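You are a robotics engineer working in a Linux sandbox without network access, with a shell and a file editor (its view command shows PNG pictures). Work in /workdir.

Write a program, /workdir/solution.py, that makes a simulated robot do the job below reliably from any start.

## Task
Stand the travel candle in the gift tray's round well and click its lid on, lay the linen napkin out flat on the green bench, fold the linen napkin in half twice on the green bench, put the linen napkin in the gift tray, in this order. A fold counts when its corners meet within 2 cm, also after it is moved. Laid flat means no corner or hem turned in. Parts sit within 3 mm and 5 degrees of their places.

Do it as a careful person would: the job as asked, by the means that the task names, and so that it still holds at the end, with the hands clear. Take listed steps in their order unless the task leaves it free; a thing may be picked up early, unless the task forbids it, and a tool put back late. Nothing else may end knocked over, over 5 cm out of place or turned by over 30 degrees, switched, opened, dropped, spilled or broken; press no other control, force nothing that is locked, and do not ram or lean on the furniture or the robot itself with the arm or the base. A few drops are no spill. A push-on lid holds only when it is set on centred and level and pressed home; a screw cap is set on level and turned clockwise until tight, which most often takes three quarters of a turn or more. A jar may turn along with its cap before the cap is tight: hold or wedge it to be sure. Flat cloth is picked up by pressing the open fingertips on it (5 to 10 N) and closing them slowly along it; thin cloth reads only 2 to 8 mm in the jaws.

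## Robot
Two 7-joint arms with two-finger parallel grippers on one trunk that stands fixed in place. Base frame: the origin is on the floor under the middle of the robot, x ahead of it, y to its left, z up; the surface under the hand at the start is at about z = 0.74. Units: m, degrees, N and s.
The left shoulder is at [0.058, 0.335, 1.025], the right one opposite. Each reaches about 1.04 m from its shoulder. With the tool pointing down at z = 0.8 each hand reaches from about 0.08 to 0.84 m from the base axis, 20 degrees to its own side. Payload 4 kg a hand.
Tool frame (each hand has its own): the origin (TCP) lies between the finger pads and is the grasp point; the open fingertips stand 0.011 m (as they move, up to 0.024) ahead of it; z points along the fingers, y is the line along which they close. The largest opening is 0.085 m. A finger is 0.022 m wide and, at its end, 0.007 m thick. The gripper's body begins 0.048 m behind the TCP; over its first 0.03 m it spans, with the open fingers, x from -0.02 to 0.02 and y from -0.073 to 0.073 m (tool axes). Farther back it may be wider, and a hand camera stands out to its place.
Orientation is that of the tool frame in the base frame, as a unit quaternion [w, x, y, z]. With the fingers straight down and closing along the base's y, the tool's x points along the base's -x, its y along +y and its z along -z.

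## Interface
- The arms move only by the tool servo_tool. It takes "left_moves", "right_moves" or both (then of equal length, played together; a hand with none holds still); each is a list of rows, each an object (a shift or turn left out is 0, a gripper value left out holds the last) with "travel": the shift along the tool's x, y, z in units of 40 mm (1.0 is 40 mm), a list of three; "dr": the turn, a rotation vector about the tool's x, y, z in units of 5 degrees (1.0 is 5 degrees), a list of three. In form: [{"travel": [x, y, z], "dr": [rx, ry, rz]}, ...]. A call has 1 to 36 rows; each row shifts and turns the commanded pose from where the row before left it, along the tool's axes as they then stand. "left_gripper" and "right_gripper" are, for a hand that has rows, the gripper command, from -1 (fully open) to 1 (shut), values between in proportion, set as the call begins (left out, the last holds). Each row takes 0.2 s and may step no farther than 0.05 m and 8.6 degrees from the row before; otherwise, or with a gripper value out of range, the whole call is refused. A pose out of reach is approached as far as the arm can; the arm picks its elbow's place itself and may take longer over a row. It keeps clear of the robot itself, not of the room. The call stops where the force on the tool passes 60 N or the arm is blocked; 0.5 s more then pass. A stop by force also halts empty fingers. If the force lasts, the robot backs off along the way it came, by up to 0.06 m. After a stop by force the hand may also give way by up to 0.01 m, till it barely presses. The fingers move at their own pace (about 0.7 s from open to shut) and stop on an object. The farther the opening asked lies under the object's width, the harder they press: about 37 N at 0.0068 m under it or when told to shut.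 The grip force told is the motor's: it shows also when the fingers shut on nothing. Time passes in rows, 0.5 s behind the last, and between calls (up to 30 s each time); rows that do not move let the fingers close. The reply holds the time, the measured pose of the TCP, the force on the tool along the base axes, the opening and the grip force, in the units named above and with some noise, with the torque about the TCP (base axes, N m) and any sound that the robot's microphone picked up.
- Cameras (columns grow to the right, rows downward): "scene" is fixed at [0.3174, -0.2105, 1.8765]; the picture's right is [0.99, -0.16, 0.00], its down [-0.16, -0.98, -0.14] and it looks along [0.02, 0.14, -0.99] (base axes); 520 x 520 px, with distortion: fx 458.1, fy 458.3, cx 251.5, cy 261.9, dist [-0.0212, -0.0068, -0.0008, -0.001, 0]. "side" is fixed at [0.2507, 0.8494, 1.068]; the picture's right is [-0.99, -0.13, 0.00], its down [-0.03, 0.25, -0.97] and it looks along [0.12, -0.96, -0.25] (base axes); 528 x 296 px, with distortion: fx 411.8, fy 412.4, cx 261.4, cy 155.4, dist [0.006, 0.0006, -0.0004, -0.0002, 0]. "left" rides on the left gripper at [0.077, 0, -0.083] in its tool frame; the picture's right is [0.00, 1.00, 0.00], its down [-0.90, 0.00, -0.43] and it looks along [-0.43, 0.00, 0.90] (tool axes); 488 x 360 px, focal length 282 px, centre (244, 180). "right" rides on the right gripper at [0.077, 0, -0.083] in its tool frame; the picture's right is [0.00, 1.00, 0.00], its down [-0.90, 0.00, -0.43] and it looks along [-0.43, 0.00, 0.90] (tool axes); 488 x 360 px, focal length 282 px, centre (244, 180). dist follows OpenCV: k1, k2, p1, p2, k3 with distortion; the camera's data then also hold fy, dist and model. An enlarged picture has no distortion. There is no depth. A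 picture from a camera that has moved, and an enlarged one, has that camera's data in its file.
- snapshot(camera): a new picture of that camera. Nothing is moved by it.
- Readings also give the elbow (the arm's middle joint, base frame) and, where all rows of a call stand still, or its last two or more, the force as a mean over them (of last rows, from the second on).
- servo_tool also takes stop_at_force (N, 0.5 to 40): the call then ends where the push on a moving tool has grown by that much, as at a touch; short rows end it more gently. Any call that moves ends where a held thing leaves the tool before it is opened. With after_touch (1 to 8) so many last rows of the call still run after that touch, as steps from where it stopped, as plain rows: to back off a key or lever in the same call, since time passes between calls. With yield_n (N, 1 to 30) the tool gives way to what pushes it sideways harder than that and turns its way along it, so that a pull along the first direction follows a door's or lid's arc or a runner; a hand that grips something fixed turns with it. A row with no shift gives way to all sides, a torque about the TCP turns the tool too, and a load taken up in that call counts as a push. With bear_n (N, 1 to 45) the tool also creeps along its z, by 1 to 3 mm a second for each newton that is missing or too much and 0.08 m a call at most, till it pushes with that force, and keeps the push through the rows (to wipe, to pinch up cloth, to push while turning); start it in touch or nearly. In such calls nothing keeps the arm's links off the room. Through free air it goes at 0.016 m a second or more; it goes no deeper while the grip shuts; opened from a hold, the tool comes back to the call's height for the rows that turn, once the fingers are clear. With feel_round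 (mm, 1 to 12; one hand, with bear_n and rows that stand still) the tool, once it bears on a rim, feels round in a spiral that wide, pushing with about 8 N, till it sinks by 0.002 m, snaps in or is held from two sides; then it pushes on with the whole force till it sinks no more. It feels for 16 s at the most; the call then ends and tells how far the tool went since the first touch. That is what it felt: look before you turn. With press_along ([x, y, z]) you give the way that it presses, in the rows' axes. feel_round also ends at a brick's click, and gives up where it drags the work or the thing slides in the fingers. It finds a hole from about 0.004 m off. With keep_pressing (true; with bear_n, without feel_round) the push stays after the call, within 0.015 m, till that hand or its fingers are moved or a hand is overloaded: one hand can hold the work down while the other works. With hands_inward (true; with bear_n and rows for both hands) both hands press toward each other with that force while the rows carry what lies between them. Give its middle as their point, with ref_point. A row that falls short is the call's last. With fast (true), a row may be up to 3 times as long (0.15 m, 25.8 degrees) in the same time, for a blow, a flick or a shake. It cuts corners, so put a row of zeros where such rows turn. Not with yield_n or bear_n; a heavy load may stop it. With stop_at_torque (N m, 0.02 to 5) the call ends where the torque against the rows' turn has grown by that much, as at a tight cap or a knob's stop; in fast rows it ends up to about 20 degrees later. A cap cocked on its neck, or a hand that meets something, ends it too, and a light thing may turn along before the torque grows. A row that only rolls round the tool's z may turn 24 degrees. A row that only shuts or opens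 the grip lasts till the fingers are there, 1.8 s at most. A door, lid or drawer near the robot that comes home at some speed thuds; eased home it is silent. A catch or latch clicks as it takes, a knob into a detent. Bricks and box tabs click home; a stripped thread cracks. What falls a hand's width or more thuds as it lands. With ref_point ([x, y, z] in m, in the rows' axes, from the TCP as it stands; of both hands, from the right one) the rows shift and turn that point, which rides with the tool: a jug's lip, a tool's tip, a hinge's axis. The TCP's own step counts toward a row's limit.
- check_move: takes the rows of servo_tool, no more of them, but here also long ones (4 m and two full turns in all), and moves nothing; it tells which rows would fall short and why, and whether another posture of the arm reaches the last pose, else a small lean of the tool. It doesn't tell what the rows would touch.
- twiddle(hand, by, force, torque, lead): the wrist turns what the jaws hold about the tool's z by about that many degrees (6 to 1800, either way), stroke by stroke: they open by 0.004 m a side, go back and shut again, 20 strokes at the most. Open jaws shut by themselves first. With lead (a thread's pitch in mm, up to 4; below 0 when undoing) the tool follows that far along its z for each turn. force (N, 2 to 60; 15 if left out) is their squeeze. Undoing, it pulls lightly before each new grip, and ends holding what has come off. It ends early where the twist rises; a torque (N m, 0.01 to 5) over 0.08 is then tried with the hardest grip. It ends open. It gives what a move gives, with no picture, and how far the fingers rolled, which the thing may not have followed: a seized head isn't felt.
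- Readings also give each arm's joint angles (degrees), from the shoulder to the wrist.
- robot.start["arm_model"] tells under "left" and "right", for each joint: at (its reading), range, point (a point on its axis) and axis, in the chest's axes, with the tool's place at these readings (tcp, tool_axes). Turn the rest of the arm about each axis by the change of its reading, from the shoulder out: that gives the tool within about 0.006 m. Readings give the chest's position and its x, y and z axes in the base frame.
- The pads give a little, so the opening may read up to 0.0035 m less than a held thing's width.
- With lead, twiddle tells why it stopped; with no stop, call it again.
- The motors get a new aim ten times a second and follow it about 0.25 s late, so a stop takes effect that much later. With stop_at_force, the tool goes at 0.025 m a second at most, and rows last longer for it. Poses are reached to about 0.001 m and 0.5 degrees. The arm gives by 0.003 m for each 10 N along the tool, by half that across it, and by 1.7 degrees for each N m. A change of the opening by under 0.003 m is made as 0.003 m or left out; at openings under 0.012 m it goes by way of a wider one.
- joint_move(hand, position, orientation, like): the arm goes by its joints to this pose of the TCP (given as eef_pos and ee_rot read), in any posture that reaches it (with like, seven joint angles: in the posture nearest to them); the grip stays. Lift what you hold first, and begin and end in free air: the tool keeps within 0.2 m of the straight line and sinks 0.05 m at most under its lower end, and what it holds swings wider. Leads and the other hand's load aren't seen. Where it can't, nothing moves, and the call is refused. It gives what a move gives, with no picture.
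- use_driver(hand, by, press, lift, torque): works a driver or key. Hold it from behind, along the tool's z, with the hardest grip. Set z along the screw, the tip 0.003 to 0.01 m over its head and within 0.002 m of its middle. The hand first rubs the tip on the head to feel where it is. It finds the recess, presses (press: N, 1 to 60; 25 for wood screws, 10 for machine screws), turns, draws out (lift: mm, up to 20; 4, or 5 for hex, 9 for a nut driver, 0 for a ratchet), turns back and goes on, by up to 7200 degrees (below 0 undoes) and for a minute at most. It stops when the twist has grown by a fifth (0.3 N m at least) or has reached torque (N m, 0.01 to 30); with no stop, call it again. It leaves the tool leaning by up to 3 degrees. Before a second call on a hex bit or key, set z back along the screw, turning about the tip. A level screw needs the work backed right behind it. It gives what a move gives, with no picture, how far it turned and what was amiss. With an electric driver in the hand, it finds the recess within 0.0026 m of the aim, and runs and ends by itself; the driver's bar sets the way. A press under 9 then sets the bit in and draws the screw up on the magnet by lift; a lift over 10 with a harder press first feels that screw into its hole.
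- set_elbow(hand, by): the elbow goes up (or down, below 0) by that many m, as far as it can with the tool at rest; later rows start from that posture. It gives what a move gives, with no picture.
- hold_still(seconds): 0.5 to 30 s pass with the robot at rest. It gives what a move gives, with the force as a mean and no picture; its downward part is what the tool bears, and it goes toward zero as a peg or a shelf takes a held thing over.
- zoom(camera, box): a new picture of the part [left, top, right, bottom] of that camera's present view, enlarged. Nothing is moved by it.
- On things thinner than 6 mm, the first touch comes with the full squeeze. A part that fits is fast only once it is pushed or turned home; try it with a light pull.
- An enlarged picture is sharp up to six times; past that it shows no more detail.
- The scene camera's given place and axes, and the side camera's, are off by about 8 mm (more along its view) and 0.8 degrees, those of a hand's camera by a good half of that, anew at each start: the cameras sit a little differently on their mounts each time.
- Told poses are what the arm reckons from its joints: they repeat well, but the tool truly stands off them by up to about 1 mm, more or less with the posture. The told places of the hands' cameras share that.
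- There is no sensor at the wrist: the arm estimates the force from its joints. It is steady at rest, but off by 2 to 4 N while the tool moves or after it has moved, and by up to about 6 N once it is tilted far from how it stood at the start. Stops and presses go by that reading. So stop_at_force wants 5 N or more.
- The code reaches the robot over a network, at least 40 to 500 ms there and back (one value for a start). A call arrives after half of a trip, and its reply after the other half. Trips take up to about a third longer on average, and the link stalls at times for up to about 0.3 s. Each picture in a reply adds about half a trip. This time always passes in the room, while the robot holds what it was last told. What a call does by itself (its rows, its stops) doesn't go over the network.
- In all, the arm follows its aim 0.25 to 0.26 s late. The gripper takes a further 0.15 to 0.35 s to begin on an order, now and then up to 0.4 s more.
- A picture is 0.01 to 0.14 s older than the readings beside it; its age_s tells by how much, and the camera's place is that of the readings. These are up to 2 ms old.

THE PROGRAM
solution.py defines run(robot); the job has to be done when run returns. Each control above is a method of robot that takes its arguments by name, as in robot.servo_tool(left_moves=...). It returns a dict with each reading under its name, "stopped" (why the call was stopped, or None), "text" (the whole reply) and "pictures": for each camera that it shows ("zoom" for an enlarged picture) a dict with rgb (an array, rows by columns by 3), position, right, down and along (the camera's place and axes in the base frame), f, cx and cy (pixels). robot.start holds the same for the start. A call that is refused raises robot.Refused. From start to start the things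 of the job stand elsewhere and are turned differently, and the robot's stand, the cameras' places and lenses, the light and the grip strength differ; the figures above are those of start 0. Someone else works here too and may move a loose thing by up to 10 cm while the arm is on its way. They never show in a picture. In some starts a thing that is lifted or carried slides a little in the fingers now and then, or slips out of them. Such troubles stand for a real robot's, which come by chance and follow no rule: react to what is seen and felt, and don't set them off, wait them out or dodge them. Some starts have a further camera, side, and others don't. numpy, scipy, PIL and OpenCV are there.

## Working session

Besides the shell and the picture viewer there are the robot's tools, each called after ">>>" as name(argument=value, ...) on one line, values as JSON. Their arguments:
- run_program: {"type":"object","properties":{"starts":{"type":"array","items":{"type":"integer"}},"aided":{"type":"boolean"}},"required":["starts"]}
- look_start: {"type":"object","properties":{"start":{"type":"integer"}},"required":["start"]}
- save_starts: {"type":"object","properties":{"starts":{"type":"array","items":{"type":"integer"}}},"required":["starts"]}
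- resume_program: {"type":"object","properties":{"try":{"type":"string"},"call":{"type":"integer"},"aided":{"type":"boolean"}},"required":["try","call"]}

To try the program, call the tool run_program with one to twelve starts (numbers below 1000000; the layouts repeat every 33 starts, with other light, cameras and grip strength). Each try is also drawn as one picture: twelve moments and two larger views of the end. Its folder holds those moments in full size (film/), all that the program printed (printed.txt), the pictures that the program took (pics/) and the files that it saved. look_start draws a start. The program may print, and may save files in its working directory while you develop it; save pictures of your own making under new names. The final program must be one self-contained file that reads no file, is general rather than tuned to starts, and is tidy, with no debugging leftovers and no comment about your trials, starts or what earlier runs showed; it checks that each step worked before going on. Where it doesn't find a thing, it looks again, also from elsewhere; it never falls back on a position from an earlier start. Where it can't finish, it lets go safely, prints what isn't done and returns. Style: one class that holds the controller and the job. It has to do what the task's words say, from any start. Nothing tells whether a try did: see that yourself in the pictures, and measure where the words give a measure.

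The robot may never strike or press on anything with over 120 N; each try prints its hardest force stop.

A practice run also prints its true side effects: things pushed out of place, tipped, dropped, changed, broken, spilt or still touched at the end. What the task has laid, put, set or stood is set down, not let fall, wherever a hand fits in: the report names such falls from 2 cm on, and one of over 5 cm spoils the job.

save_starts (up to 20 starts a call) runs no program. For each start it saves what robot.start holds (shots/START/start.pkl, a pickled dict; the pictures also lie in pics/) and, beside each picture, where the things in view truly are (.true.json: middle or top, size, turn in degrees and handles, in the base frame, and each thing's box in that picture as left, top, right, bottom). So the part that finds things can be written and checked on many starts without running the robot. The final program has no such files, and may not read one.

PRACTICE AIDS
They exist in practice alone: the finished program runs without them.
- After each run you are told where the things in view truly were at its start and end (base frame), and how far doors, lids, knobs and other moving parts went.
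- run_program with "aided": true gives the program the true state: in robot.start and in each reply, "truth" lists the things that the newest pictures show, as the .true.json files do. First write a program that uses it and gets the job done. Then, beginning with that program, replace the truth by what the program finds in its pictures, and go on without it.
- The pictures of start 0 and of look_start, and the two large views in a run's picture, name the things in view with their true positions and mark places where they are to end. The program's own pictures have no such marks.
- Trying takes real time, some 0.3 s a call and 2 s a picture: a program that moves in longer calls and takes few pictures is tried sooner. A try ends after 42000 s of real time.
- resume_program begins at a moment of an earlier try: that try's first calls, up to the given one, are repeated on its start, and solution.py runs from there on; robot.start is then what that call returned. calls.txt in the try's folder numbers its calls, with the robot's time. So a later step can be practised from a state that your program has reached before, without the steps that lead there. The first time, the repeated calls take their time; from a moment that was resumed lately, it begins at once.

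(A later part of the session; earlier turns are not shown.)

```bash
cd /workdir && ls && wc -l src/*.py && cat src/a_head.py && cat src/b_see.py
```

```text
an1.py
an10.py
an11.py
an12.py
an13.py
an14.py
an15.py
an16.py
an17.py
an18.py
an19.py
an2.py
an3.py
an4.py
an5.py
an6.py
an7.py
an8.py
an9.py
build.sh
cal005.pkl
ch.py
cl.sh
cv.py
ds
ds.py
f3.py
fake.py
h.py
h9.py
heaps.py
lg.sh
lib.py
mont.py
mv.py
old
pics
pk.py
pl.py
pn.py
rl.py
runs
shots
sm.sh
sm2.sh
sn.py
solution.py
src
st.py
start0
state.py
t1.py
t2.py
t3.py
t4.py
t5.py
tr.py
trials.pkl
v
   166 src/a_head.py
   230 src/b_see.py
   157 src/c_cloth.py
   302 src/d_job.py
    70 src/dev.py
   464 src/e_job.py
   127 src/x_cloth1.py
    16 src/x_cloth10.py
    98 src/x_cloth11.py
   143 src/x_cloth2.py
   113 src/x_cloth3.py
    90 src/x_cloth4.py
    95 src/x_cloth5.py
    25 src/x_cloth6.py
    22 src/x_cloth7.py
    20 src/x_cloth8.py
   145 src/x_cloth9.py
    32 src/x_e1.py
    28 src/x_exp.py
    11 src/x_run.py
     3 src/x_state.py
  2357 total
"""Packs the gift tray: candle into its well, lid clicked on, napkin spread, folded twice and laid in.

Everything is found with the two hand cameras. A pose is the 6-vector (x, y, z, yaw, lean x, lean y):
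at yaw 0 the fingers point down and close along the base's y, with the camera on the robot's side.
"""
import contextlib
import itertools
import math

import cv2
import numpy as np
from scipy.ndimage import gaussian_filter1d, minimum_filter1d
from scipy.optimize import least_squares
from scipy.spatial import cKDTree
from scipy.spatial.transform import Rotation

HANDS = ('left', 'right')
SIDE = {'left': 1, 'right': -1}
SHOULDER = {'left': np.array([0.058, 0.335, 1.025]), 'right': np.array([0.058, -0.335, 1.025])}
UPPER_ARM, FOREARM, WRIST_TO_TCP = 0.421, 0.314, 0.309
WRIST_NEAREST, WRIST_FARTHEST = 0.25, 0.71
FINGERS_DOWN = np.diag([-1.0, 1.0, -1.0])
WIDEST, DEEP_PINCH, PINCH, BITE = 0.085, 0.08, 0.046, 0.03
# Balls that cover fingers, knuckles, camera and wrist: x, y, z in the tool's axes, and the radius.
HAND_BALLS = np.array([[0, 0.025, 0, 0.02], [0, -0.025, 0, 0.02], [0, 0.047, -0.06, 0.025], [0, -0.047, -0.06, 0.025],
                       [0.08, 0.035, -0.1, 0.028], [0.08, -0.035, -0.1, 0.028], [0, 0, -0.11, 0.045],
                       [0, 0, -0.17, 0.047], [0, 0, -0.24, 0.05], [0, 0, -WRIST_TO_TCP, 0.062]])

BENCH = 0.74
MARGIN = 0.014
FREE_AIR = 0.89
CELL = 0.002
NAPKIN_SIDE = 0.338
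WHOLE_HEM = 0.145
# What the outline of the napkin may lack in size and in fullness when it lies flat, folded once and folded twice.
SHORTFALL, HOLLOW = (0.006, 0.012, 0.018), (0.013, 0.021, 0.018)
TRAY_SIZE = np.array([0.294, 0.222])
TRAY_TOP, TRAY_FLOOR = 0.764, 0.745
WELL_OFFSET, COMPARTMENT_OFFSET, COMPARTMENT_SIDE = 0.111, -0.033, 0.21
# Round things. radius, far_drop, contrast: the edge that the camera follows; bias: how much too far away
# shading makes it look. width, height: the size. tips: how high over its foot the fingertips take it.
# seat: what it goes on or into. floor, rim, over: the height of its foot when it is seated, when it is
# caught on the seat's rim, and when it is carried over the seat.
ROUND = {
    'candle': {'radius': 0.023, 'far_drop': 0.005, 'contrast': 0.4, 'bias': 0.0008, 'width': 0.049, 'height': 0.040,
               'tips': 0.0225, 'seat': 'well', 'floor': 0.748, 'rim': TRAY_TOP, 'over': 0.78},
    'lid': {'radius': 0.0257, 'far_drop': 0.0, 'contrast': 0.4, 'bias': -0.0004, 'width': 0.054, 'height': 0.012,
            'tips': 0.0015, 'seat': 'candle', 'floor': 0.778, 'rim': 0.788, 'over': 0.805},
    'well': {'radius': 0.026, 'far_drop': 0.0, 'contrast': 0.25, 'bias': -0.001},
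}


# ---------------------------------------------------------------------------------- geometry

def length(v):
    return float(np.linalg.norm(v))


def unit(v):
    return np.asarray(v, float) / max(length(v), 1e-9)


def heading(v):
    return math.degrees(math.atan2(v[1], v[0]))


def wrap(angle):
    return (angle + 180) % 360 - 180


def toward(angle):
    return np.array([math.cos(math.radians(angle)), math.sin(math.radians(angle))])


def turned(v, angle):
    return length(v) * toward(heading(v) + angle)


def pose(xy, z, yaw, lean=(0.0, 0.0)):
    return np.array([xy[0], xy[1], z, yaw, lean[0], lean[1]], float)


def shifted(p, xy=(0.0, 0.0), z=0.0):
    return p + pose(xy, z, 0)


def axes(p):
    """The tool's axes at a pose, as columns."""
    lean = Rotation.from_rotvec([p[5], -p[4], 0.0], degrees=True)
    return (lean * Rotation.from_euler('z', p[3], degrees=True)).as_matrix() @ FINGERS_DOWN


def reaching(hand, xy, z, yaw, way=None, lean=(0.0, 0.0)):
    """The pose at this place, leaning (outward, or along the way) no more than the arm needs to get there."""
    out = np.append(xy[:2], z) - SHOULDER[hand]
    steps = np.array(sorted(range(-20, 71), key=abs))[:, None]
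    leans = lean + steps * (unit(out[:2]) if way is None else math.copysign(1, way @ out[:2]) * way)
    tilt = np.radians(np.linalg.norm(leans, axis=1, keepdims=True))
    fingers = np.hstack([np.radians(leans) * np.sinc(tilt / np.pi), -np.cos(tilt)])
    wrist = np.linalg.norm(out - WRIST_TO_TCP * fingers, axis=1)
    fits = (wrist > WRIST_NEAREST) & (wrist < WRIST_FARTHEST)
    return pose(xy, z, yaw, leans[fits.argmax() if fits.any() else -1])


def lifted(hand, p):
    return p if p[2] >= FREE_AIR else reaching(hand, p, FREE_AIR, p[3], lean=p[4:])


def elbow_up(hand, p):
    """Joint angles near those of the posture with the elbow up and a little out."""
    azimuth = SIDE[hand] * heading(p[:2] - SHOULDER[hand][:2])
    return [-azimuth - 20, 35, -30, 85, 20, 65, wrap(azimuth - SIDE[hand] * p[3] + 180)]


def arm_balls(hand, p):
    """Balls that cover the hand and the forearm at a pose, with the elbow up."""
    centres = p[:3] + HAND_BALLS[:, :3] @ axes(p).T
    arm = centres[-1] - SHOULDER[hand]
    along = (length(arm) ** 2 + UPPER_ARM ** 2 - FOREARM ** 2) / (2 * length(arm))
    up = unit([0, 0, 1] - unit(arm)[2] * unit(arm)) * math.sqrt(max(UPPER_ARM ** 2 - along ** 2, 0))
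    forearm = np.linspace(SHOULDER[hand] + along * unit(arm) + up, centres[-1], 4, endpoint=False)
    return np.column_stack([np.vstack([centres, forearm]), np.append(HAND_BALLS[:, 3], [0.06] * 4)])


def gap(balls, others):
    return (np.linalg.norm(balls[:, None, :3] - others[:, :3], axis=2) - balls[:, 3:] - others[:, 3]).min()


def kept_apart(poses_at, least):
    """The hands' poses, as poses_at gives them for the smallest lean apart that keeps them clear of each other."""
    for splay in least + np.arange(0, 21, 2):
        poses = poses_at(splay)
        if len(poses) < 2 or gap(*(arm_balls(hand, p) for hand, p in poses.items())) > 0.008:
            break
    return poses


def tip_ahead(width):
    """How far the fingertips stand ahead of the TCP at an opening."""
    return float(np.interp(width, [0.0, 0.03, 0.05, 0.06, WIDEST], [0.0245, 0.0235, 0.0205, 0.0185, 0.011]))


def touching(hand, xy, yaw, height=0.0, lean=(0.0, 0.0)):
    """The pose that puts the shut fingertips at this height over a point of the bench."""
    p = reaching(hand, xy, BENCH + height + tip_ahead(0), yaw, lean=lean)
    tips = axes(p)[:, 2] * tip_ahead(0)
    return pose(xy - tips[:2], BENCH + height - tips[2] + 0.011 * abs(axes(p)[2, 0]), yaw, p[4:])


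def pinching(hand, xy, yaw, opening, lean=(0.0, 0.0)):
    """The pose from which both open fingertips, level with each other, come down round a point of the bench."""
    p = reaching(hand, xy, BENCH + tip_ahead(opening), yaw, toward(yaw), lean)
    tool = axes(p)
    tips = tool[:, 2] * (tip_ahead(opening) + 0.006) - 0.011 * np.clip(tool[2, 0] / 0.08, -1, 1) * tool[:, 0]
    return pose(xy - tips[:2], BENCH - tips[2], yaw, p[4:])


def grid(low, high, cell, z):
    x, y = np.meshgrid(np.arange(low[0], high[0], cell), np.arange(low[1], high[1], cell), indexing='ij')
    return np.stack([x, y, np.full_like(x, z)], -1)


def grid_around(middle, span, cell, z):
    return grid(np.asarray(middle[:2]) - span, np.asarray(middle[:2]) + span + cell / 2, cell, z)


# ------------------------------------------------------------------------ pictures and masks

def blur(image, sigma):
    return cv2.GaussianBlur(np.asarray(image, np.float32), (0, 0), sigma)


def disc(radius):
    return cv2.getStructuringElement(cv2.MORPH_ELLIPSE, (2 * int(radius) + 1,) * 2)


def shrink(mask, radius):
    return cv2.erode(mask.astype(np.uint8), disc(radius)) > 0


def grow(mask, radius):
    return cv2.dilate(mask.astype(np.uint8), disc(radius)) > 0


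def depth(mask):
    """How many cells deep each cell lies in the mask."""
    return cv2.distanceTransform(mask.astype(np.uint8), cv2.DIST_L2, 5)


def blobs(mask):
    """The mask's connected parts, the largest first."""
    _, labels, stats, _ = cv2.connectedComponentsWithStats(mask.astype(np.uint8))
    return [labels == k + 1 for k in np.argsort(-stats[1:, cv2.CC_STAT_AREA])[:12]]


def make_view(picture, hand, mat=None):
    """A hand camera's picture with its geometry, and its colours relative to the bench's green mat."""
    told = np.array([picture['right'], picture['down'], picture['along']], float)
    view = {'hand': hand, 'told': (np.array(picture['position'], float), told), 'f': picture['f'],
            'centre': np.array([picture['cx'], picture['cy']]) - 0.5}
    soft = np.log(blur(picture['rgb'], 0.8) + 4)
    v, u = (np.indices(soft.shape[:2]) - view['centre'][::-1, None, None]) / view['f']
    view['clear'] = (v < 0.10) | (np.abs(u) < 0.25)
    if mat is None:
        green = (soft[..., 0] < soft[..., 1] - 0.1) & (soft[..., 2] < soft[..., 1] + 0.1) & (soft[..., 1] > 3.5)
        mat = np.median(soft[green & view['clear']], 0)
    log = soft - mat
    view.update(mat=mat, log=log, warm=log[..., 0] - log[..., 1], blue=log[..., 2] - log[..., 1])
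    return remount(view, np.zeros(6))


def remount(view, error):
    """The view with its camera shifted and turned by error, in the camera's own axes."""
    at, told = view['told']
    return dict(view, at=at + error[:3] @ told, axes=Rotation.from_rotvec(error[3:]).as_matrix() @ told)


def project(view, points):
    """Pixel coordinates of base-frame points."""
    d = (np.asarray(points, float) - view['at']) @ view['axes'].T
    return d[..., :2] / np.maximum(d[..., 2:], 1e-6) * view['f'] + view['centre']


def rays(view, pixels):
    """Base-frame directions through pixels."""
    d = (np.asarray(pixels, float) - view['centre']) / view['f']
    return np.concatenate([d, np.ones_like(d[..., :1])], -1) @ view['axes']


def on_plane(view, pixels, z):
    d = rays(view, pixels)
    return view['at'] + d * ((z - view['at'][2]) / d[..., 2:])


def sample(view, image, points):
    """The image's values at base-frame points, zero outside it."""
    uv = np.clip(project(view, points), -9, 9999).astype(np.float32)
    count = uv[..., 0].size
    rows = np.resize(uv.reshape(-1, 2), (-(-count // 512) * 512, 2)).reshape(-1, 512, 2)
    values = cv2.remap(np.asarray(image, np.float32), rows, None, cv2.INTER_LINEAR)
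    return values.reshape(-1, *image.shape[2:])[:count].reshape(uv.shape[:-1] + image.shape[2:])


# ------------------------------------------------------------------------ camera calibration

def mat_texture(view, points):
    """The mat's mottling seen from above, and where the view shows it."""
    bare = view['clear'] & (np.abs(view['warm']) < 0.22) & (np.abs(view['blue']) < 0.2) & (view['log'][..., 1] > -0.6)
    bare &= rays(view, np.indices(bare.shape)[::-1].transpose(1, 2, 0))[..., 2] < -0.55
    seen = shrink(grow(sample(view, bare, points) > 0.5, 3), 8)
    grey = sample(view, view['log'].mean(2), points) * seen
    band = blur(grey, 1.0) / (blur(seen, 1.0) + 1e-3) - blur(grey, 5) / (blur(seen, 5) + 1e-3)
    return (np.clip(band, -0.06, 0.06) * seen).astype(np.float32), seen


def mat_matches(views, points, reach, half=20):
    """Pixel pairs that show the same patch of the mat in two views."""
    maps = [mat_texture(v, points) for v in views]
    cell, wide, found = points[1, 0, 0] - points[0, 0, 0], half + reach, []
    for a, b in itertools.combinations(range(len(views)), 2):
        both = cv2.blur((maps[a][1] & maps[b][1]).astype(np.float32), (2 * half + 1,) * 2)
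        here, there = [], []
        for i, j in itertools.product(*(range(wide, n - wide, half) for n in both.shape)):
            if both[i, j] < 0.85:
                continue
            area = maps[b][0][i - wide:i + wide + 1, j - wide:j + wide + 1]
            patch = maps[a][0][i - half:i + half + 1, j - half:j + half + 1]
            score = cv2.matchTemplate(area, patch, cv2.TM_CCOEFF_NORMED)
            p, q = np.unravel_index(score.argmax(), score.shape)
            if score[p, q] > 0.5 and 0 < min(p, q) and max(p, q) < 2 * reach:
                low, high = score[[p - 1, p], [q, q - 1]], score[[p + 1, p], [q, q + 1]]
                shift = np.array([p, q]) - reach + (low - high) / (2 * (low + high) - 4 * score[p, q] - 1e-9)
                here.append(points[i, j])
                there.append(points[i, j] + np.append(shift * cell, 0))
        if here:
            found.append((a, b, project(views[a], here), project(views[b], there)))
    return found


def mount_errors(views):
    """How each hand's camera sits off its told place, from overlapping views of the mat."""
    spots = np.array([v['at'][:2] for v in views])
    points = grid(spots.min(0) - 0.25, spots.max(0) + 0.25, 0.0015, BENCH)
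    spread, errors = np.tile([0.004] * 3 + [0.008] * 3, 2), np.zeros(12)

    def mounted(e):
        return [remount(v, (e * spread).reshape(2, 6)[HANDS.index(v['hand'])]) for v in views]

    def misfit(e, matches):
        m = mounted(e)
        gaps = [on_plane(m[a], p, BENCH) - on_plane(m[b], q, BENCH) for a, b, p, q in matches]
        return np.concatenate([g[:, :2].ravel() / 0.0006 for g in gaps] + [e])

    for reach in (14, 4):
        matches = mat_matches(mounted(errors), points, reach)
        for scale in (8, 1):
            errors = least_squares(misfit, errors, args=(matches,), loss='cauchy', f_scale=scale).x
    return dict(zip(HANDS, (errors * spread).reshape(2, 6)))


# ------------------------------------------------------------ finding tray, candle and lid

def bench_map(views, points):
    """Which of the points are bare mat in some view, and which lie on the bench but are covered in all."""
    bare, seen = np.zeros((2,) + points.shape[:2], bool)
    for view in views:
        green = (view['warm'] < 0.2) & (np.abs(view['blue']) < 0.22) & (view['log'][..., 1] > -1.1)
        shown, green = np.moveaxis(sample(view, np.dstack([view['clear'], green]), points), -1, 0)
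        seen |= shown > 0.99
        bare |= (shown > 0.99) & (green > 0.5)
    bare = shrink(grow(bare, 2), 2)
    bench = np.zeros(bare.shape, np.uint8)
    wide = [m for m in blobs(shrink(bare, 4)) if m.sum() > 2000]
    if wide:
        cv2.fillConvexPoly(bench, cv2.convexHull(cv2.findNonZero(np.any(wide, 0).astype(np.uint8))), 1)
    bench = grow(bench, 4)
    return bare & bench, seen & ~bare & bench


def find_front(views):
    """How far ahead the green mat begins."""
    points = grid((0.1, -0.3), (1.0, 0.3), CELL, BENCH)
    light = np.any([sample(v, v['log'][..., 1] > -0.6, points) > 0.5 for v in views], 0)
    bare = (bench_map(views, points)[0] & light).mean(1) > 0.3
    if not bare.any():
        raise RuntimeError('the green bench is not in view')
    return points[bare.argmax(), 0, 0]


def outline_score(view, kind, centres, gap):
    """How well the edge of a round thing shows, were the middle of its top at each of the centres."""
    shape = ROUND[kind]
    out = np.array([np.append(toward(a), 0) for a in np.arange(0, 360, 7.5)])
    far = (out * (centres.reshape(-1, 3).mean(0) + shape['radius'] * out - view['at'])).sum(1) > 0
    edge = shape['radius'] * out - np.outer(far, [0, 0, shape['far_drop']])
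    image = np.dstack([view['blue'] if kind == 'candle' else view['log'], np.ones(view['blue'].shape)])
    inner, outer = (sample(view, image, centres[..., None, :] + edge + s * gap * out) for s in (-1, 1))
    step = (inner - outer)[..., :-1]
    step = {'candle': step[..., 0], 'well': -step.mean(-1), 'lid': np.linalg.norm(step, axis=-1)}[kind]
    return (np.tanh(step / shape['contrast']) * (inner[..., -1] * outer[..., -1] > 0.99)).mean(-1)


def fit_round(view, kind, guess, reach, ways=((1, 0, 0), (0, 1, 0))):
    """The middle of a round thing's top, sought along two ways from the guess, and how well it shows."""
    centre = np.array(guess, float)
    for span, cell, gap in ((reach, 0.001, 0.0016), (0.0016, 0.0002, 0.0008)):
        centres = centre + grid_around((0, 0), span, cell, 0)[..., :2] @ np.asarray(ways, float)
        score = outline_score(view, kind, centres, gap)
        centre = centres[np.unravel_index(score.argmax(), score.shape)]
    return centre, float(outline_score(view, kind, centre, 0.0016))


def has_colour(view, kind):
    """The pixels that have the pink of the wax or the gold, or glare, of the lid."""
    if kind == 'candle':
        return (view['warm'] > 0.42) & (view['blue'] > 0.16)
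    light = view['log'][..., 1]
    return (view['warm'] > 0.22) & (view['blue'] < np.interp(light, [0.5, 0.8], [-0.2, -0.1])) | (light > 0.8)


def spot_round(view, kind, guess, reach):
    """The middle of the top of the candle, lid or well near the guess, or None."""
    top, score = fit_round(view, kind, guess, reach)
    top[:2] -= ROUND[kind]['bias'] * unit((top - view['at'])[:2])
    if kind == 'well':
        return top if score > 0.3 else None
    patch = grid_around((0, 0), 0.03, 0.001, 0)
    radius, colour = np.linalg.norm(patch, axis=-1), sample(view, has_colour(view, kind), top + patch)
    alone = kind == 'lid' or colour[radius > 0.027].mean() < 0.12
    return top if score > 0.3 and colour[radius < 0.017].mean() > 0.85 and alone else None


def find_round(view, kind):
    """The middle of the top of the candle or the lid where it stands on the bench, or None."""
    points = grid_around(view['at'], 0.5, CELL, BENCH + ROUND[kind]['height'])
    deep = depth(bench_map([view], points)[1] & (sample(view, has_colour(view, kind), points) > 0.5)) * CELL
    peaks = (deep > 0.014) & (deep < 0.034) & (deep >= cv2.dilate(deep, disc(15)))
    tops = [spot_round(view, kind, points[blob].mean(0), 0.008) for blob in blobs(grow(peaks, 2))]
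    return max((t for t in tops if t is not None), key=lambda t: outline_score(view, kind, t, 0.0016), default=None)


def find_tray(view):
    """The middle of the wood that shows on the bench and, if that is the whole tray, its long axis."""
    points = grid_around(view['at'], 0.6, CELL, TRAY_TOP)
    covered = bench_map([view], points)[1]
    wood = sample(view, (view['warm'] > 0.25) & (view['blue'] < -0.06), points) > 0.5
    for blob in blobs(shrink(covered, 5)):
        if (blob & wood).sum() > max(0.6 * blob.sum(), 0.004 / CELL ** 2):
            box = cv2.minAreaRect((points[grow(blob, 5)][:, :2] * 1000).astype(np.float32))
            corners = cv2.boxPoints(box).astype(float) / 1000
            short, long = sorted(np.diff(corners[:3], axis=0), key=length)
            whole = np.abs([length(long), length(short)] - TRAY_SIZE).max() < 0.025
            return corners.mean(0), unit(long) if whole else None
    return None, None
```

```bash
cd /workdir && cat src/c_cloth.py
```

```text
# ---------------------------------------------------------------------- finding the napkin

def cross(a, b):
    return a[..., 0] * b[..., 1] - a[..., 1] * b[..., 0]


def trace(mask, points):
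    """A mask's outline, counterclockwise, with a point every millimetre."""
    cells = max(cv2.findContours(mask.astype(np.uint8), cv2.RETR_EXTERNAL, cv2.CHAIN_APPROX_NONE)[0], key=len)[:, 0]
    line = gaussian_filter1d(points[cells[:, 1], cells[:, 0], :2], 1.2, axis=0, mode='wrap')
    line = line if cross(line, np.roll(line, -1, 0)).sum() > 0 else line[::-1]
    line = np.vstack([line, line[0]])
    run = np.append(0, np.cumsum(np.linalg.norm(np.diff(line, axis=0), axis=1)))
    return np.column_stack([np.interp(np.arange(0, run[-1], 0.001), run, c) for c in line.T])


def find_napkin(views, points, free):
    """The napkin on the free points: its outline, where that is red, and whether all of it shows; or None."""
    bare, covered = bench_map(views, points)
    cell, covered = points[1, 0, 0] - points[0, 0, 0], covered & free
    linen = np.any([sample(v, v['clear'] & (v['warm'] > 0.2) & (np.abs(v['blue'] - 0.02) < 0.08), points) > 0.5
                    for v in views], 0)
    red = np.any([sample(v, v['clear'] & (v['warm'] > 0.55), points) > 0.5 for v in views], 0)
    parts = [b for b in blobs(shrink(covered, 4)) if (b & linen).sum() > max(0.4 * b.sum(), 0.004 / cell ** 2)
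             and (b & red).sum() > 0.004 * b.sum()]
    if not parts:
        return None
    mask = grow(parts[0], 9) & grow(shrink(covered, 2), 3) & covered
    outline = trace(mask, points)
    return {'outline': outline, 'red': cKDTree(points[red & mask][:, :2]).query(outline)[0] < 0.006,
            'whole': bare[grow(mask, 3) & ~mask].mean() > 0.97}


def find_newcomer(before, after, points):
    """The outline of what has come into the tray between two views of it, or None."""
    change = np.abs(sample(after, after['warm'], points) - sample(before, before['warm'], points)) > 0.05
    parts = blobs(shrink(grow(change & (sample(after, after['clear'], points) > 0.99), 2), 10))
    return trace(grow(parts[0], 12) & shrink(grow(change, 3), 3), points) if parts else None


def inner_angles(outline, reach):
    back, ahead = np.roll(outline, reach, 0) - outline, np.roll(outline, -reach, 0) - outline
    return np.degrees(np.arctan2(cross(ahead, back), (ahead * back).sum(1))) % 360


def vertex(outline, k, reach=30):
    """The outline at its point k: the place, the way inward, and how much it looks like a corner of the napkin."""
    sides = [np.take(outline, k + way * np.arange(6, reach + 6), 0, mode='wrap') for way in (1, -1)]
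    middles, ways = [s.mean(0) for s in sides], [unit(s[-10:].mean(0) - s[:10].mean(0)) for s in sides]
    tip = middles[0] + ways[0] * cross(middles[1] - middles[0], ways[1]) / max(cross(*ways), 0.2)
    bent = max(np.abs(cross(s - m, w)).max() for s, m, w in zip(sides, middles, ways))
    blunt = np.linalg.norm(outline - tip, axis=1).min()
    angle = heading([ways[0] @ ways[1], cross(*ways)]) % 360
    return {'index': k, 'at': tip if blunt < 0.006 else outline[k], 'inward': toward(heading(ways[0]) + angle / 2),
            'angle': angle,
            'square': 1 / (1 + ((angle - 90) / (15 if angle > 90 else 30)) ** 2 + ((blunt + 2 * bent) / 0.007) ** 2)}


def vertices(outline):
    angles = inner_angles(outline, 30)
    return [vertex(outline, k) for k in np.flatnonzero((angles < 150) & (angles == minimum_filter1d(angles, 30, mode='wrap')))]


def ranked_pairs(napkin, trailing, weights):
    """Pairs of points that likely lie on one hem, at best at its corners: (score, first, next), the best first.

    trailing tells for each point of the outline how far it lies behind the edge that was last held: what hung
    lowest is a true corner or hem, while the held edge may be a mere fold. weights tell how much that counts
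    for the point that trails less and for the one that trails more.
    """
    outline = napkin['outline']
    jutting, notches = vertices(outline), np.clip(inner_angles(outline, 20) - 190, 0, None)
    puckered = (notches > 55) & (area(outline) > 0.095)
    plain = [dict(vertex(outline, k), square=0.0) for k in range(0, len(outline), 25)]
    pairs = []
    for a, b in itertools.chain(itertools.permutations(jutting, 2), itertools.product(jutting, plain),
                                itertools.product(plain, jutting)):
        between = (a['index'] + np.arange((b['index'] - a['index']) % len(outline))) % len(outline)
        span, way, run = length(b['at'] - a['at']), unit(b['at'] - a['at']), len(between) / 1000
        if span < 0.17 or run > 0.45:
            continue
        straight = 1 / (1 + (np.abs(cross(outline[between] - a['at'], way)).max() / 0.02) ** 2)
        fitting = 1 / (1 + ((span - np.clip(span, 0.3, 0.34)) / 0.015) ** 2)
        limit = min(0.21 + 0.2 * straight, NAPKIN_SIDE + 0.013)
        behind = np.sort(np.clip(trailing[[a['index'], b['index']]], 0, 0.25))
        score = (1.4 * max(a['square'], b['square']) + 0.7 * min(a['square'], b['square']) + straight * (0.3 + fitting)
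                 + 3 * min(run, limit) - 6 * max(run - limit, 0) - notches[between].sum() / 2500
                 + 0.8 * napkin['red'][between].mean() + behind @ weights + 2.5 * puckered[between].any())
        pairs.append((score, a, b))
    return sorted(pairs, key=lambda pair: -pair[0])


def inside(outline, points):
    """How far each point lies inside the outline."""
    distance, k = cKDTree(outline).query(points)
    along = np.roll(outline, -3, 0) - np.roll(outline, 3, 0)
    return distance * np.sign(cross(along[k], points - outline[k]))


def pinch_spot(outline, point, closing, opening):
    """The place nearest to a point at which both fingertips stand on the cloth, and how far off that is."""
    spots = grid_around(point, 0.06, CELL, 0)[..., :2].reshape(-1, 2)
    margin = np.minimum(*(inside(outline, spots + s * (opening / 2 + 0.0035) * closing) for s in (1, -1)))
    off = np.linalg.norm(spots - point, axis=1) + 5 * np.clip(0.007 - margin, 0, None)
    return spots[off.argmin()], off.min()


def frame(outline):
    """The corners of the smallest rectangle round the outline, counterclockwise from the near left one."""
    box = cv2.boxPoints(cv2.minAreaRect((outline * 1000).astype(np.float32))).astype(float) / 1000
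    return np.array(sorted(box, key=lambda c: (heading(c - box.mean(0)) - 90) % 360))


def sides(box):
    """The rectangle's short and long side."""
    return np.sort(np.linalg.norm(box[:2] - box[1:3], axis=1))


def hollow(outline):
    """How far the outline stays behind the rectangle round it, at the worst place."""
    box = frame(outline)
    rim = np.linspace(box, np.roll(box, -1, 0), 40).reshape(-1, 1, 2)
    return np.linalg.norm(rim - outline, axis=2).min(1).max()


def square_rim(outline):
    """Points along each side of the square that the whole napkin could fill, in the order of the frame."""
    box = frame(outline)
    for k in (1, 3):
        lack = NAPKIN_SIDE - length(box[k] - box[0])
        if lack > 0.012:
            box = box + lack * np.outer(np.sign((box - box.mean(0)) @ (box[k] - box[0])), unit(box[k] - box[0]))
    return np.linspace(box, np.roll(box, -1, 0), 40, axis=1)


def flaws(outline):
    """Where the outline stays behind the whole napkin's square: (point of the square, point of the outline)."""
    rim = square_rim(outline).reshape(-1, 2)
    lacks, nearest = cKDTree(outline).query(rim)
    found = []
    while lacks.max() > 0.0085:
        k = lacks.argmax()
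        found.append((rim[k], outline[nearest[k]]))
        lacks[np.linalg.norm(rim - rim[k], axis=1) < 0.06] = 0
    return found


def area(outline):
    return cross(outline, np.roll(outline, -1, 0)).sum() / 2


def is_folded(outline, folds):
    """Whether the outline is that of the napkin neatly folded so many times; 0 for the napkin laid flat."""
    off = sides(frame(outline)) - NAPKIN_SIDE / np.array([[1, 1], [2, 1], [2, 2]][folds])
    return off.min() > -SHORTFALL[folds] and off.max() < 0.009 and hollow(outline) < HOLLOW[folds]
```

```bash
cd /workdir && cat src/d_job.py
```

```text
# ---------------------------------------------------------------------- controller and job

class GiftPacker:
    """Moves the two arms and does the job step by step; a step that can't be done raises RuntimeError."""

    def __init__(self, robot):
        self.robot, self.now = robot, robot.start
        self.mat = dict.fromkeys(HANDS)
        self.mount = dict.fromkeys(HANDS, np.zeros(6))
        self.front = self.well = self.tray = self.tray_axis = self.napkin = None
        self.laid, self.weights, self.held = 0, (2, 5), []
        self.clicked = False

    # ------------------------------------------------------------------------------ moving

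    def at(self, hand):
        """The hand's measured pose."""
        position, (w, x, y, z) = self.now[hand + '_eef_pos'], self.now[hand + '_ee_rot']
        tool = Rotation.from_quat([x, y, z, w]).as_matrix()
        lean = unit(tool[:2, 2]) * math.degrees(math.atan2(length(tool[:2, 2]), -tool[2, 2]))
        yaw = -heading((axes(pose(position, 0, 0, lean)).T @ tool)[:2, 0])
        wound = heading(position - SHOULDER[hand]) + SIDE[hand] * (180 - self.now[hand + '_joint angles'][6])
        return pose(position, position[2], wound + wrap(yaw - wound), lean)

    def width(self, hand):
        return self.now[hand + '_width']

    def is_at(self, hand, p):
        miss = self.at(hand) - p
        return length(miss[:3]) < 0.004 and abs(wrap(miss[3])) + length(miss[4:]) < 4

    def move(self, paths, step=0.048, turn=8.3, width=None, rows=1, **options):
        """Takes the hands together through their waypoints, and tells what stopped them, if anything."""
        ways = [np.vstack([self.at(hand), path]) for hand, path in paths.items()]
        ways = np.array([np.pad(w, ((0, max(map(len, ways)) - len(w)), (0, 0)), 'edge') for w in ways])
        legs = np.diff(ways, axis=1)
        need = np.maximum(np.linalg.norm(legs[..., :3], axis=2) / step,
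                          (np.abs(legs[..., 3]) + np.linalg.norm(legs[..., 4:], axis=2)) / turn).max(0)
        knots = np.append(0, np.cumsum(need + 1e-6))
        count, moves = max(rows, math.ceil(knots[-1] - 1e-3)), {}
        for hand, way in zip(paths, ways):
            way = np.column_stack([np.interp(np.linspace(0, knots[-1], count + 1), knots, c) for c in way.T])
            moves[hand] = [{'travel': (axes(a).T @ (b - a)[:3] / 0.04).tolist(),
                            'dr': (Rotation.from_matrix(axes(a).T @ axes(b)).as_rotvec(degrees=True) / 5).tolist()}
                           for a, b in zip(way, way[1:])]
            if width is not None:
                options[hand + '_gripper'] = float(np.clip(1 - 2 * width / WIDEST, -1, 1))
        for k in range(0, count, 36):
            self.now = self.robot.servo_tool(**{h + '_moves': m[k:k + 36] for h, m in moves.items()}, **options)
            self.clicked |= 'snap' in self.now['text'] or 'click' in self.now['text']
            if self.now['stopped']:
                return self.now['stopped']
        return None

    def hold(self, hands, rows=1, **options):
        return self.move({hand: self.at(hand) for hand in hands}, rows=rows, **options)

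    def try_go(self, targets, width=None):
        """Takes empty hands to their poses, a long way through free air; tells whether they got there."""
        far = [h for h, p in targets.items() if length((p - self.at(h))[:2]) > 0.07 or abs((p - self.at(h))[3]) > 30]
        low = [h for h in far if self.at(h)[2] < FREE_AIR - 0.01]
        if low:
            self.move({hand: lifted(hand, self.at(hand)) for hand in low})
        for hand in far:
            p = lifted(hand, targets[hand])
            x, y, z, w = Rotation.from_matrix(axes(p)).as_quat()
            with contextlib.suppress(self.robot.Refused):
                self.now = self.robot.joint_move(hand=hand, position=p[:3].tolist(), orientation=[w, x, y, z],
                                                 like=elbow_up(hand, p))
        if not all(self.is_at(h, p) and (width is None or abs(self.width(h) - width) < 0.003) for h, p in targets.items()):
            self.move({h: [lifted(h, p) if h in far else p, p] for h, p in targets.items()}, width=width)
        return all(self.is_at(hand, p) for hand, p in targets.items())

    def go(self, targets, width=None):
        if not (self.try_go(targets, width) or self.try_go(targets, width)):
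            raise RuntimeError(f'the {" or ".join(targets)} hand does not get where it should')

    # ----------------------------------------------------------------------------- looking

    def look(self, hand):
        picture = self.robot.snapshot(camera=hand)['pictures'][hand]
        view = remount(make_view(picture, hand, self.mat[hand]), self.mount[hand])
        self.mat[hand] = view['mat']
        return view

    def calibrate(self):
        """Finds the bench's front edge and how the cameras sit on the hands, from views of the mat."""
        self.go({hand: pose((0.36, SIDE[hand] * 0.22), 1.1, SIDE[hand] * 10) for hand in reversed(HANDS)}, WIDEST)
        views = [self.look(hand) for hand in HANDS]
        x = min(find_front(views) + 0.2, 0.58)
        for yaw, z in ((190, 0.92), (100, 0.92), (10, 0.9), (10, 1.0)):
            self.go({hand: pose((x, SIDE[hand] * 0.23), z, SIDE[hand] * yaw) for hand in HANDS}, WIDEST)
            views += [self.look(hand) for hand in HANDS]
        self.mount = mount_errors(views)
        self.front = find_front([remount(view, self.mount[view['hand']]) for view in views])

    def survey(self, finder):
        """Looks over the bench from one place after another till finder, given a view, finds something."""
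        for ahead, aside, z in ((0.05, 0.25, 1.1), (0.0, 0.4, 1.05), (0.15, 0.15, 1.05), (0.2, 0.35, 1.0)):
            self.go({h: reaching(h, (max(self.front + ahead, 0.3), SIDE[h] * min(aside, 0.3 + 0.1 * SIDE[h])), z, SIDE[h] * 15)
                     for h in HANDS}, WIDEST)
            for hand in HANDS:
                found = finder(self.look(hand))
                if found is not None:
                    return found
        return None

    def inspect(self, hand, kind, guess, yaw):
        """Looks closely at a round thing from just above, and gives the middle of its top or None."""
        target = reaching(hand, guess[:2] + 0.05 * toward(yaw), max(guess[2] + 0.07, 0.845), yaw)
        self.go({hand: target}, 0.076)
        return spot_round(self.look(hand), kind, guess, 0.014)

    def locate_tray(self):
        """Finds the tray's well and compartment."""
        middle = self.tray
        for z in (1.1, 1.12, 1.15, 1.08):
            if middle is None:
                middle = self.survey(lambda view: find_tray(view)[0] if view['hand'] == 'right' else None)
            if middle is None:
                break
            self.go({'right': reaching('right', middle + [0, 0.015], z, -90)})
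            view = self.look('right')
            middle, axis = find_tray(view)
            if axis is None:
                continue
            if self.tray_axis is None:
                self.tray_axis = max(axis, -axis, key=lambda way: fit_round(
                    view, 'well', np.append(middle + WELL_OFFSET * way, TRAY_TOP), 0.012)[1])
            self.tray_axis = axis * np.sign(self.tray_axis @ axis)
            self.tray, self.well = middle, middle + WELL_OFFSET * self.tray_axis
            return
        raise RuntimeError('the gift tray is not found')

    # ---------------------------------------------------------------------- candle and lid

    def room_map(self, view):
        """Points of the bench and how far each lies from the nearest thing on it that the view shows."""
        points = grid((self.front, -0.7), (self.front + 0.6, 0.75), 2 * CELL, BENCH + 0.01)
        return points[..., :2], depth(~shrink(bench_map([view], points)[1], 1)) * 2 * CELL

    def roomy_yaw(self, hand, top, view):
        """The yaw at which the open fingers have most room beside a part."""
        points, room = self.room_map(view)

        def cost(turn):
            fingers = [top[:2] + reach * toward(SIDE[hand] * turn + 90) for reach in (-0.06, 0.06)]
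            free = min(0.02, *(room.flat[np.linalg.norm(points - f, axis=2).argmin()] for f in fingers))
            uneven = abs(axes(reaching(hand, top, BENCH + 0.025, SIDE[hand] * turn))[2, 1])
            return turn / 8000 + uneven / 2 - free

        return SIDE[hand] * min(range(20, 171, 15), key=cost)

    def relay_spot(self, view):
        """A bare place near the bench's front that both hands reach."""
        points, room = self.room_map(view)
        far = np.max([np.linalg.norm(points - SHOULDER[hand][:2], axis=2) for hand in HANDS], 0)
        inside = np.minimum(points[..., 0] - self.front, points[..., 1] - self.well[1] - TRAY_SIZE[1] / 2)
        score = np.minimum(np.minimum(room, inside), 0.09) - 0.1 * far - (far > 0.65)
        return points.reshape(-1, 2)[score.argmax()]

    def route(self, start, end, view):
        """Points of a short way over the bench from start to end that keeps off what lies between."""
        points, room = self.room_map(view)
        room[np.linalg.norm(points - start, axis=2) < 0.05] = 1
        room[points[..., 1] < self.well[1] + TRAY_SIZE[1]] = 1

        def cost(way):
            cells = np.clip((way - points[0, 0]) / (2 * CELL), 0, np.array(room.shape) - 1).astype(int)
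            crowded = np.clip(0.05 - room[tuple(cells.T)], 0, None)
            return np.linalg.norm(np.diff(way, axis=0), axis=1) @ (1 + 200 * crowded[1:])

        low, high = np.minimum(start, end), np.maximum(start, end) + 0.02
        vias = [(start + end) / 2, *grid((self.front + 0.03, low[1]), high, 0.02, 0)[..., :2].reshape(-1, 2)]
        return min((np.vstack([np.linspace(start, via, 25), np.linspace(via, end, 25)]) for via in vias), key=cost)

    def holds(self, hand, kind):
        return abs(self.width(hand) - ROUND[kind]['width']) < 0.004 and self.now[hand + '_grasp_force'] > 5

    def let_go(self, hand):
        for _ in range(2):
            if self.width(hand) < 0.07:
                self.hold([hand], width=0.076)
        self.move({hand: lifted(hand, self.at(hand))})

    def pick(self, hand, kind, guess, yaw):
        """Grips the candle or lid by its sides, and gives the middle of its top in the tool's axes, or None."""
        shape = ROUND[kind]
        top = self.inspect(hand, kind, guess, yaw)
        if top is None:
            return None
        grip = reaching(hand, top, top[2] - shape['height'] + shape['tips'] + tip_ahead(shape['width']), yaw)
        self.move({hand: shifted(grip, z=top[2] + 0.035 - grip[2])})
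        self.move({hand: grip}, 0.005, stop_at_force=12)
        between = spot_round(self.look(hand), kind, top, 0.008)
        if self.is_at(hand, grip) and between is not None and length(between - top) < 0.005:
            self.hold([hand], width=shape['width'] - 0.008)
            if self.holds(hand, kind):
                return axes(grip).T @ (top - self.at(hand)[:3]) * [1, 0, 1]
        self.let_go(hand)
        return None

    def carry(self, hand, kind, held, way, yaw):
        """Carries the held part low along the way, and higher near the well; tells whether it got there."""
        here, lift = self.at(hand), held[2] + ROUND[kind]['height']
        feet = np.interp(np.linalg.norm(way - self.well, axis=1), [0.08, 0.14], [ROUND[kind]['over'], TRAY_TOP + 0.008])
        path = [pose(xy, foot + lift, turn, turned(here[4:], turn - here[3]))
                for xy, foot, turn in zip(way, feet, np.interp(range(len(way)), [10, 40], [here[3], yaw]))]
        self.move({hand: path}, 0.035)
        return self.holds(hand, kind) and self.is_at(hand, path[-1])

    def set_down(self, hand, kind, held, xy, floor, rim):
        """Lowers the held part onto the floor at xy; where it lands on a rim instead, feels round for the way in."""
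        p, tool = self.at(hand), axes(self.at(hand))
        seen = fit_round(self.look(hand), kind, p[:3] + tool @ held, 0.012, [tool[:, 2], np.zeros(3)])[0]
        slid = (seen - p[:3]) @ tool[:, 2] - held[2]
        foot = tool @ (held + [0, 0, slid if 0.0045 < abs(slid) < 0.011 else 0]) - [0, 0, ROUND[kind]['height']]
        down = pose(xy - foot[:2], floor - foot[2], p[3], p[4:])
        misses = grid_around((0, 0), 0.006, 0.0003, 0)[..., :2]
        belief = np.exp(-(misses ** 2).sum(-1) / (2 * 0.0015 ** 2))
        for _ in range(12):
            aim = shifted(down, misses.reshape(-1, 2)[blur(belief, 3).argmax()])
            over = shifted(aim, z=rim - floor + 0.006)
            self.move({hand: [pose(self.at(hand), max(over[2], self.at(hand)[2]), p[3], p[4:]),
                              pose(over, max(over[2], self.at(hand)[2]), p[3], p[4:]), over]}, 0.02, rows=2)
            self.move({hand: shifted(aim, z=-0.008)}, 0.002, stop_at_force=6)
            if not self.holds(hand, kind):
                return False
            if rim == floor or self.at(hand)[2] - down[2] < (rim - floor) / 2:
                return True
            belief[np.linalg.norm(misses - (self.at(hand) - down)[:2], axis=-1) < 0.0012] *= 0.1
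        return False

    def transfer(self, hand, kind, top, view, to_well):
        """Takes the candle or lid from where it is to the well, or to a place where the right hand gets it."""
        shape, yaw = ROUND[kind], SIDE[hand] * 70
        held = self.pick(hand, kind, top, self.roomy_yaw(hand, top, view))
        if held is None:
            return False
        if to_well and self.carry(hand, kind, held, self.route(top[:2], self.well + 0.06 * toward(yaw), view), yaw):
            self.move({hand: shifted(self.at(hand), z=max(0.0, 0.835 - self.at(hand)[2]))})
            seat = spot_round(self.look(hand), shape['seat'], np.append(self.well, shape['rim']), 0.012)
            if seat is not None:
                self.well = seat[:2]
                if self.set_down(hand, kind, held, self.well, shape['floor'], shape['rim']):
                    self.let_go(hand)
                    return True
        if self.holds(hand, kind):
            spot = self.relay_spot(view)
            self.carry(hand, kind, held, self.route(self.at(hand)[:2], spot, view), yaw)
            if self.holds(hand, kind):
                self.set_down(hand, kind, held, self.at(hand)[:2], BENCH, BENCH)
        self.let_go(hand)
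        return False

    def bring(self, kind):
        """Finds the candle or lid and sets it in its place at the well, by way of the left hand if need be."""
        def finder(view):
            top = find_round(view, kind)
            return None if top is None else (top, view)

        for _ in range(8):
            found = self.survey(finder)
            if found is None:
                break
            top, view = found
            if length((top - SHOULDER['right'])[:2]) > 0.66:
                self.transfer('left', kind, top, view, False)
                continue
            self.go({'left': pose((0.3, 0.5), 1.05, 40)})
            if not self.transfer('right', kind, top, view, True):
                self.locate_tray()
                continue
            top = self.inspect('right', kind, np.append(self.well, ROUND[kind]['floor'] + ROUND[kind]['height']), -70)
            note(kind, 'at', top, 'well', self.well)
            if top is not None and length(top[:2] - self.well) < 0.005:
                self.well = top[:2] if kind == 'candle' else self.well
                return
            if top is not None:
                self.transfer('right', kind, top, view, False)
        raise RuntimeError(f'the {kind} does not get to its place')

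    def stand_candle(self):
        self.bring('candle')

    def close_candle(self):
        self.clicked = False
        self.bring('lid')
        seated = pose(self.well, ROUND['lid']['floor'] + ROUND['lid']['height'] + tip_ahead(0), -70)
        self.go({'right': shifted(seated, z=0.025)}, 0)
        self.hold(['right'], width=0)
        for deeper in (0.0, 0.0015, 0.003):
            self.move({'right': shifted(seated, z=-0.005)}, 0.003, stop_at_force=8)
            self.hold(['right'], 8, bear_n=45)
            if deeper and not self.clicked:
                self.move({'right': shifted(self.at('right'), z=-deeper)}, rows=3)
            home = self.clicked or deeper == 0.003 and self.at('right')[2] < seated[2]
            self.move({'right': shifted(seated, z=0.03)})
            if home:
                return
        raise RuntimeError('the lid does not click on')
```

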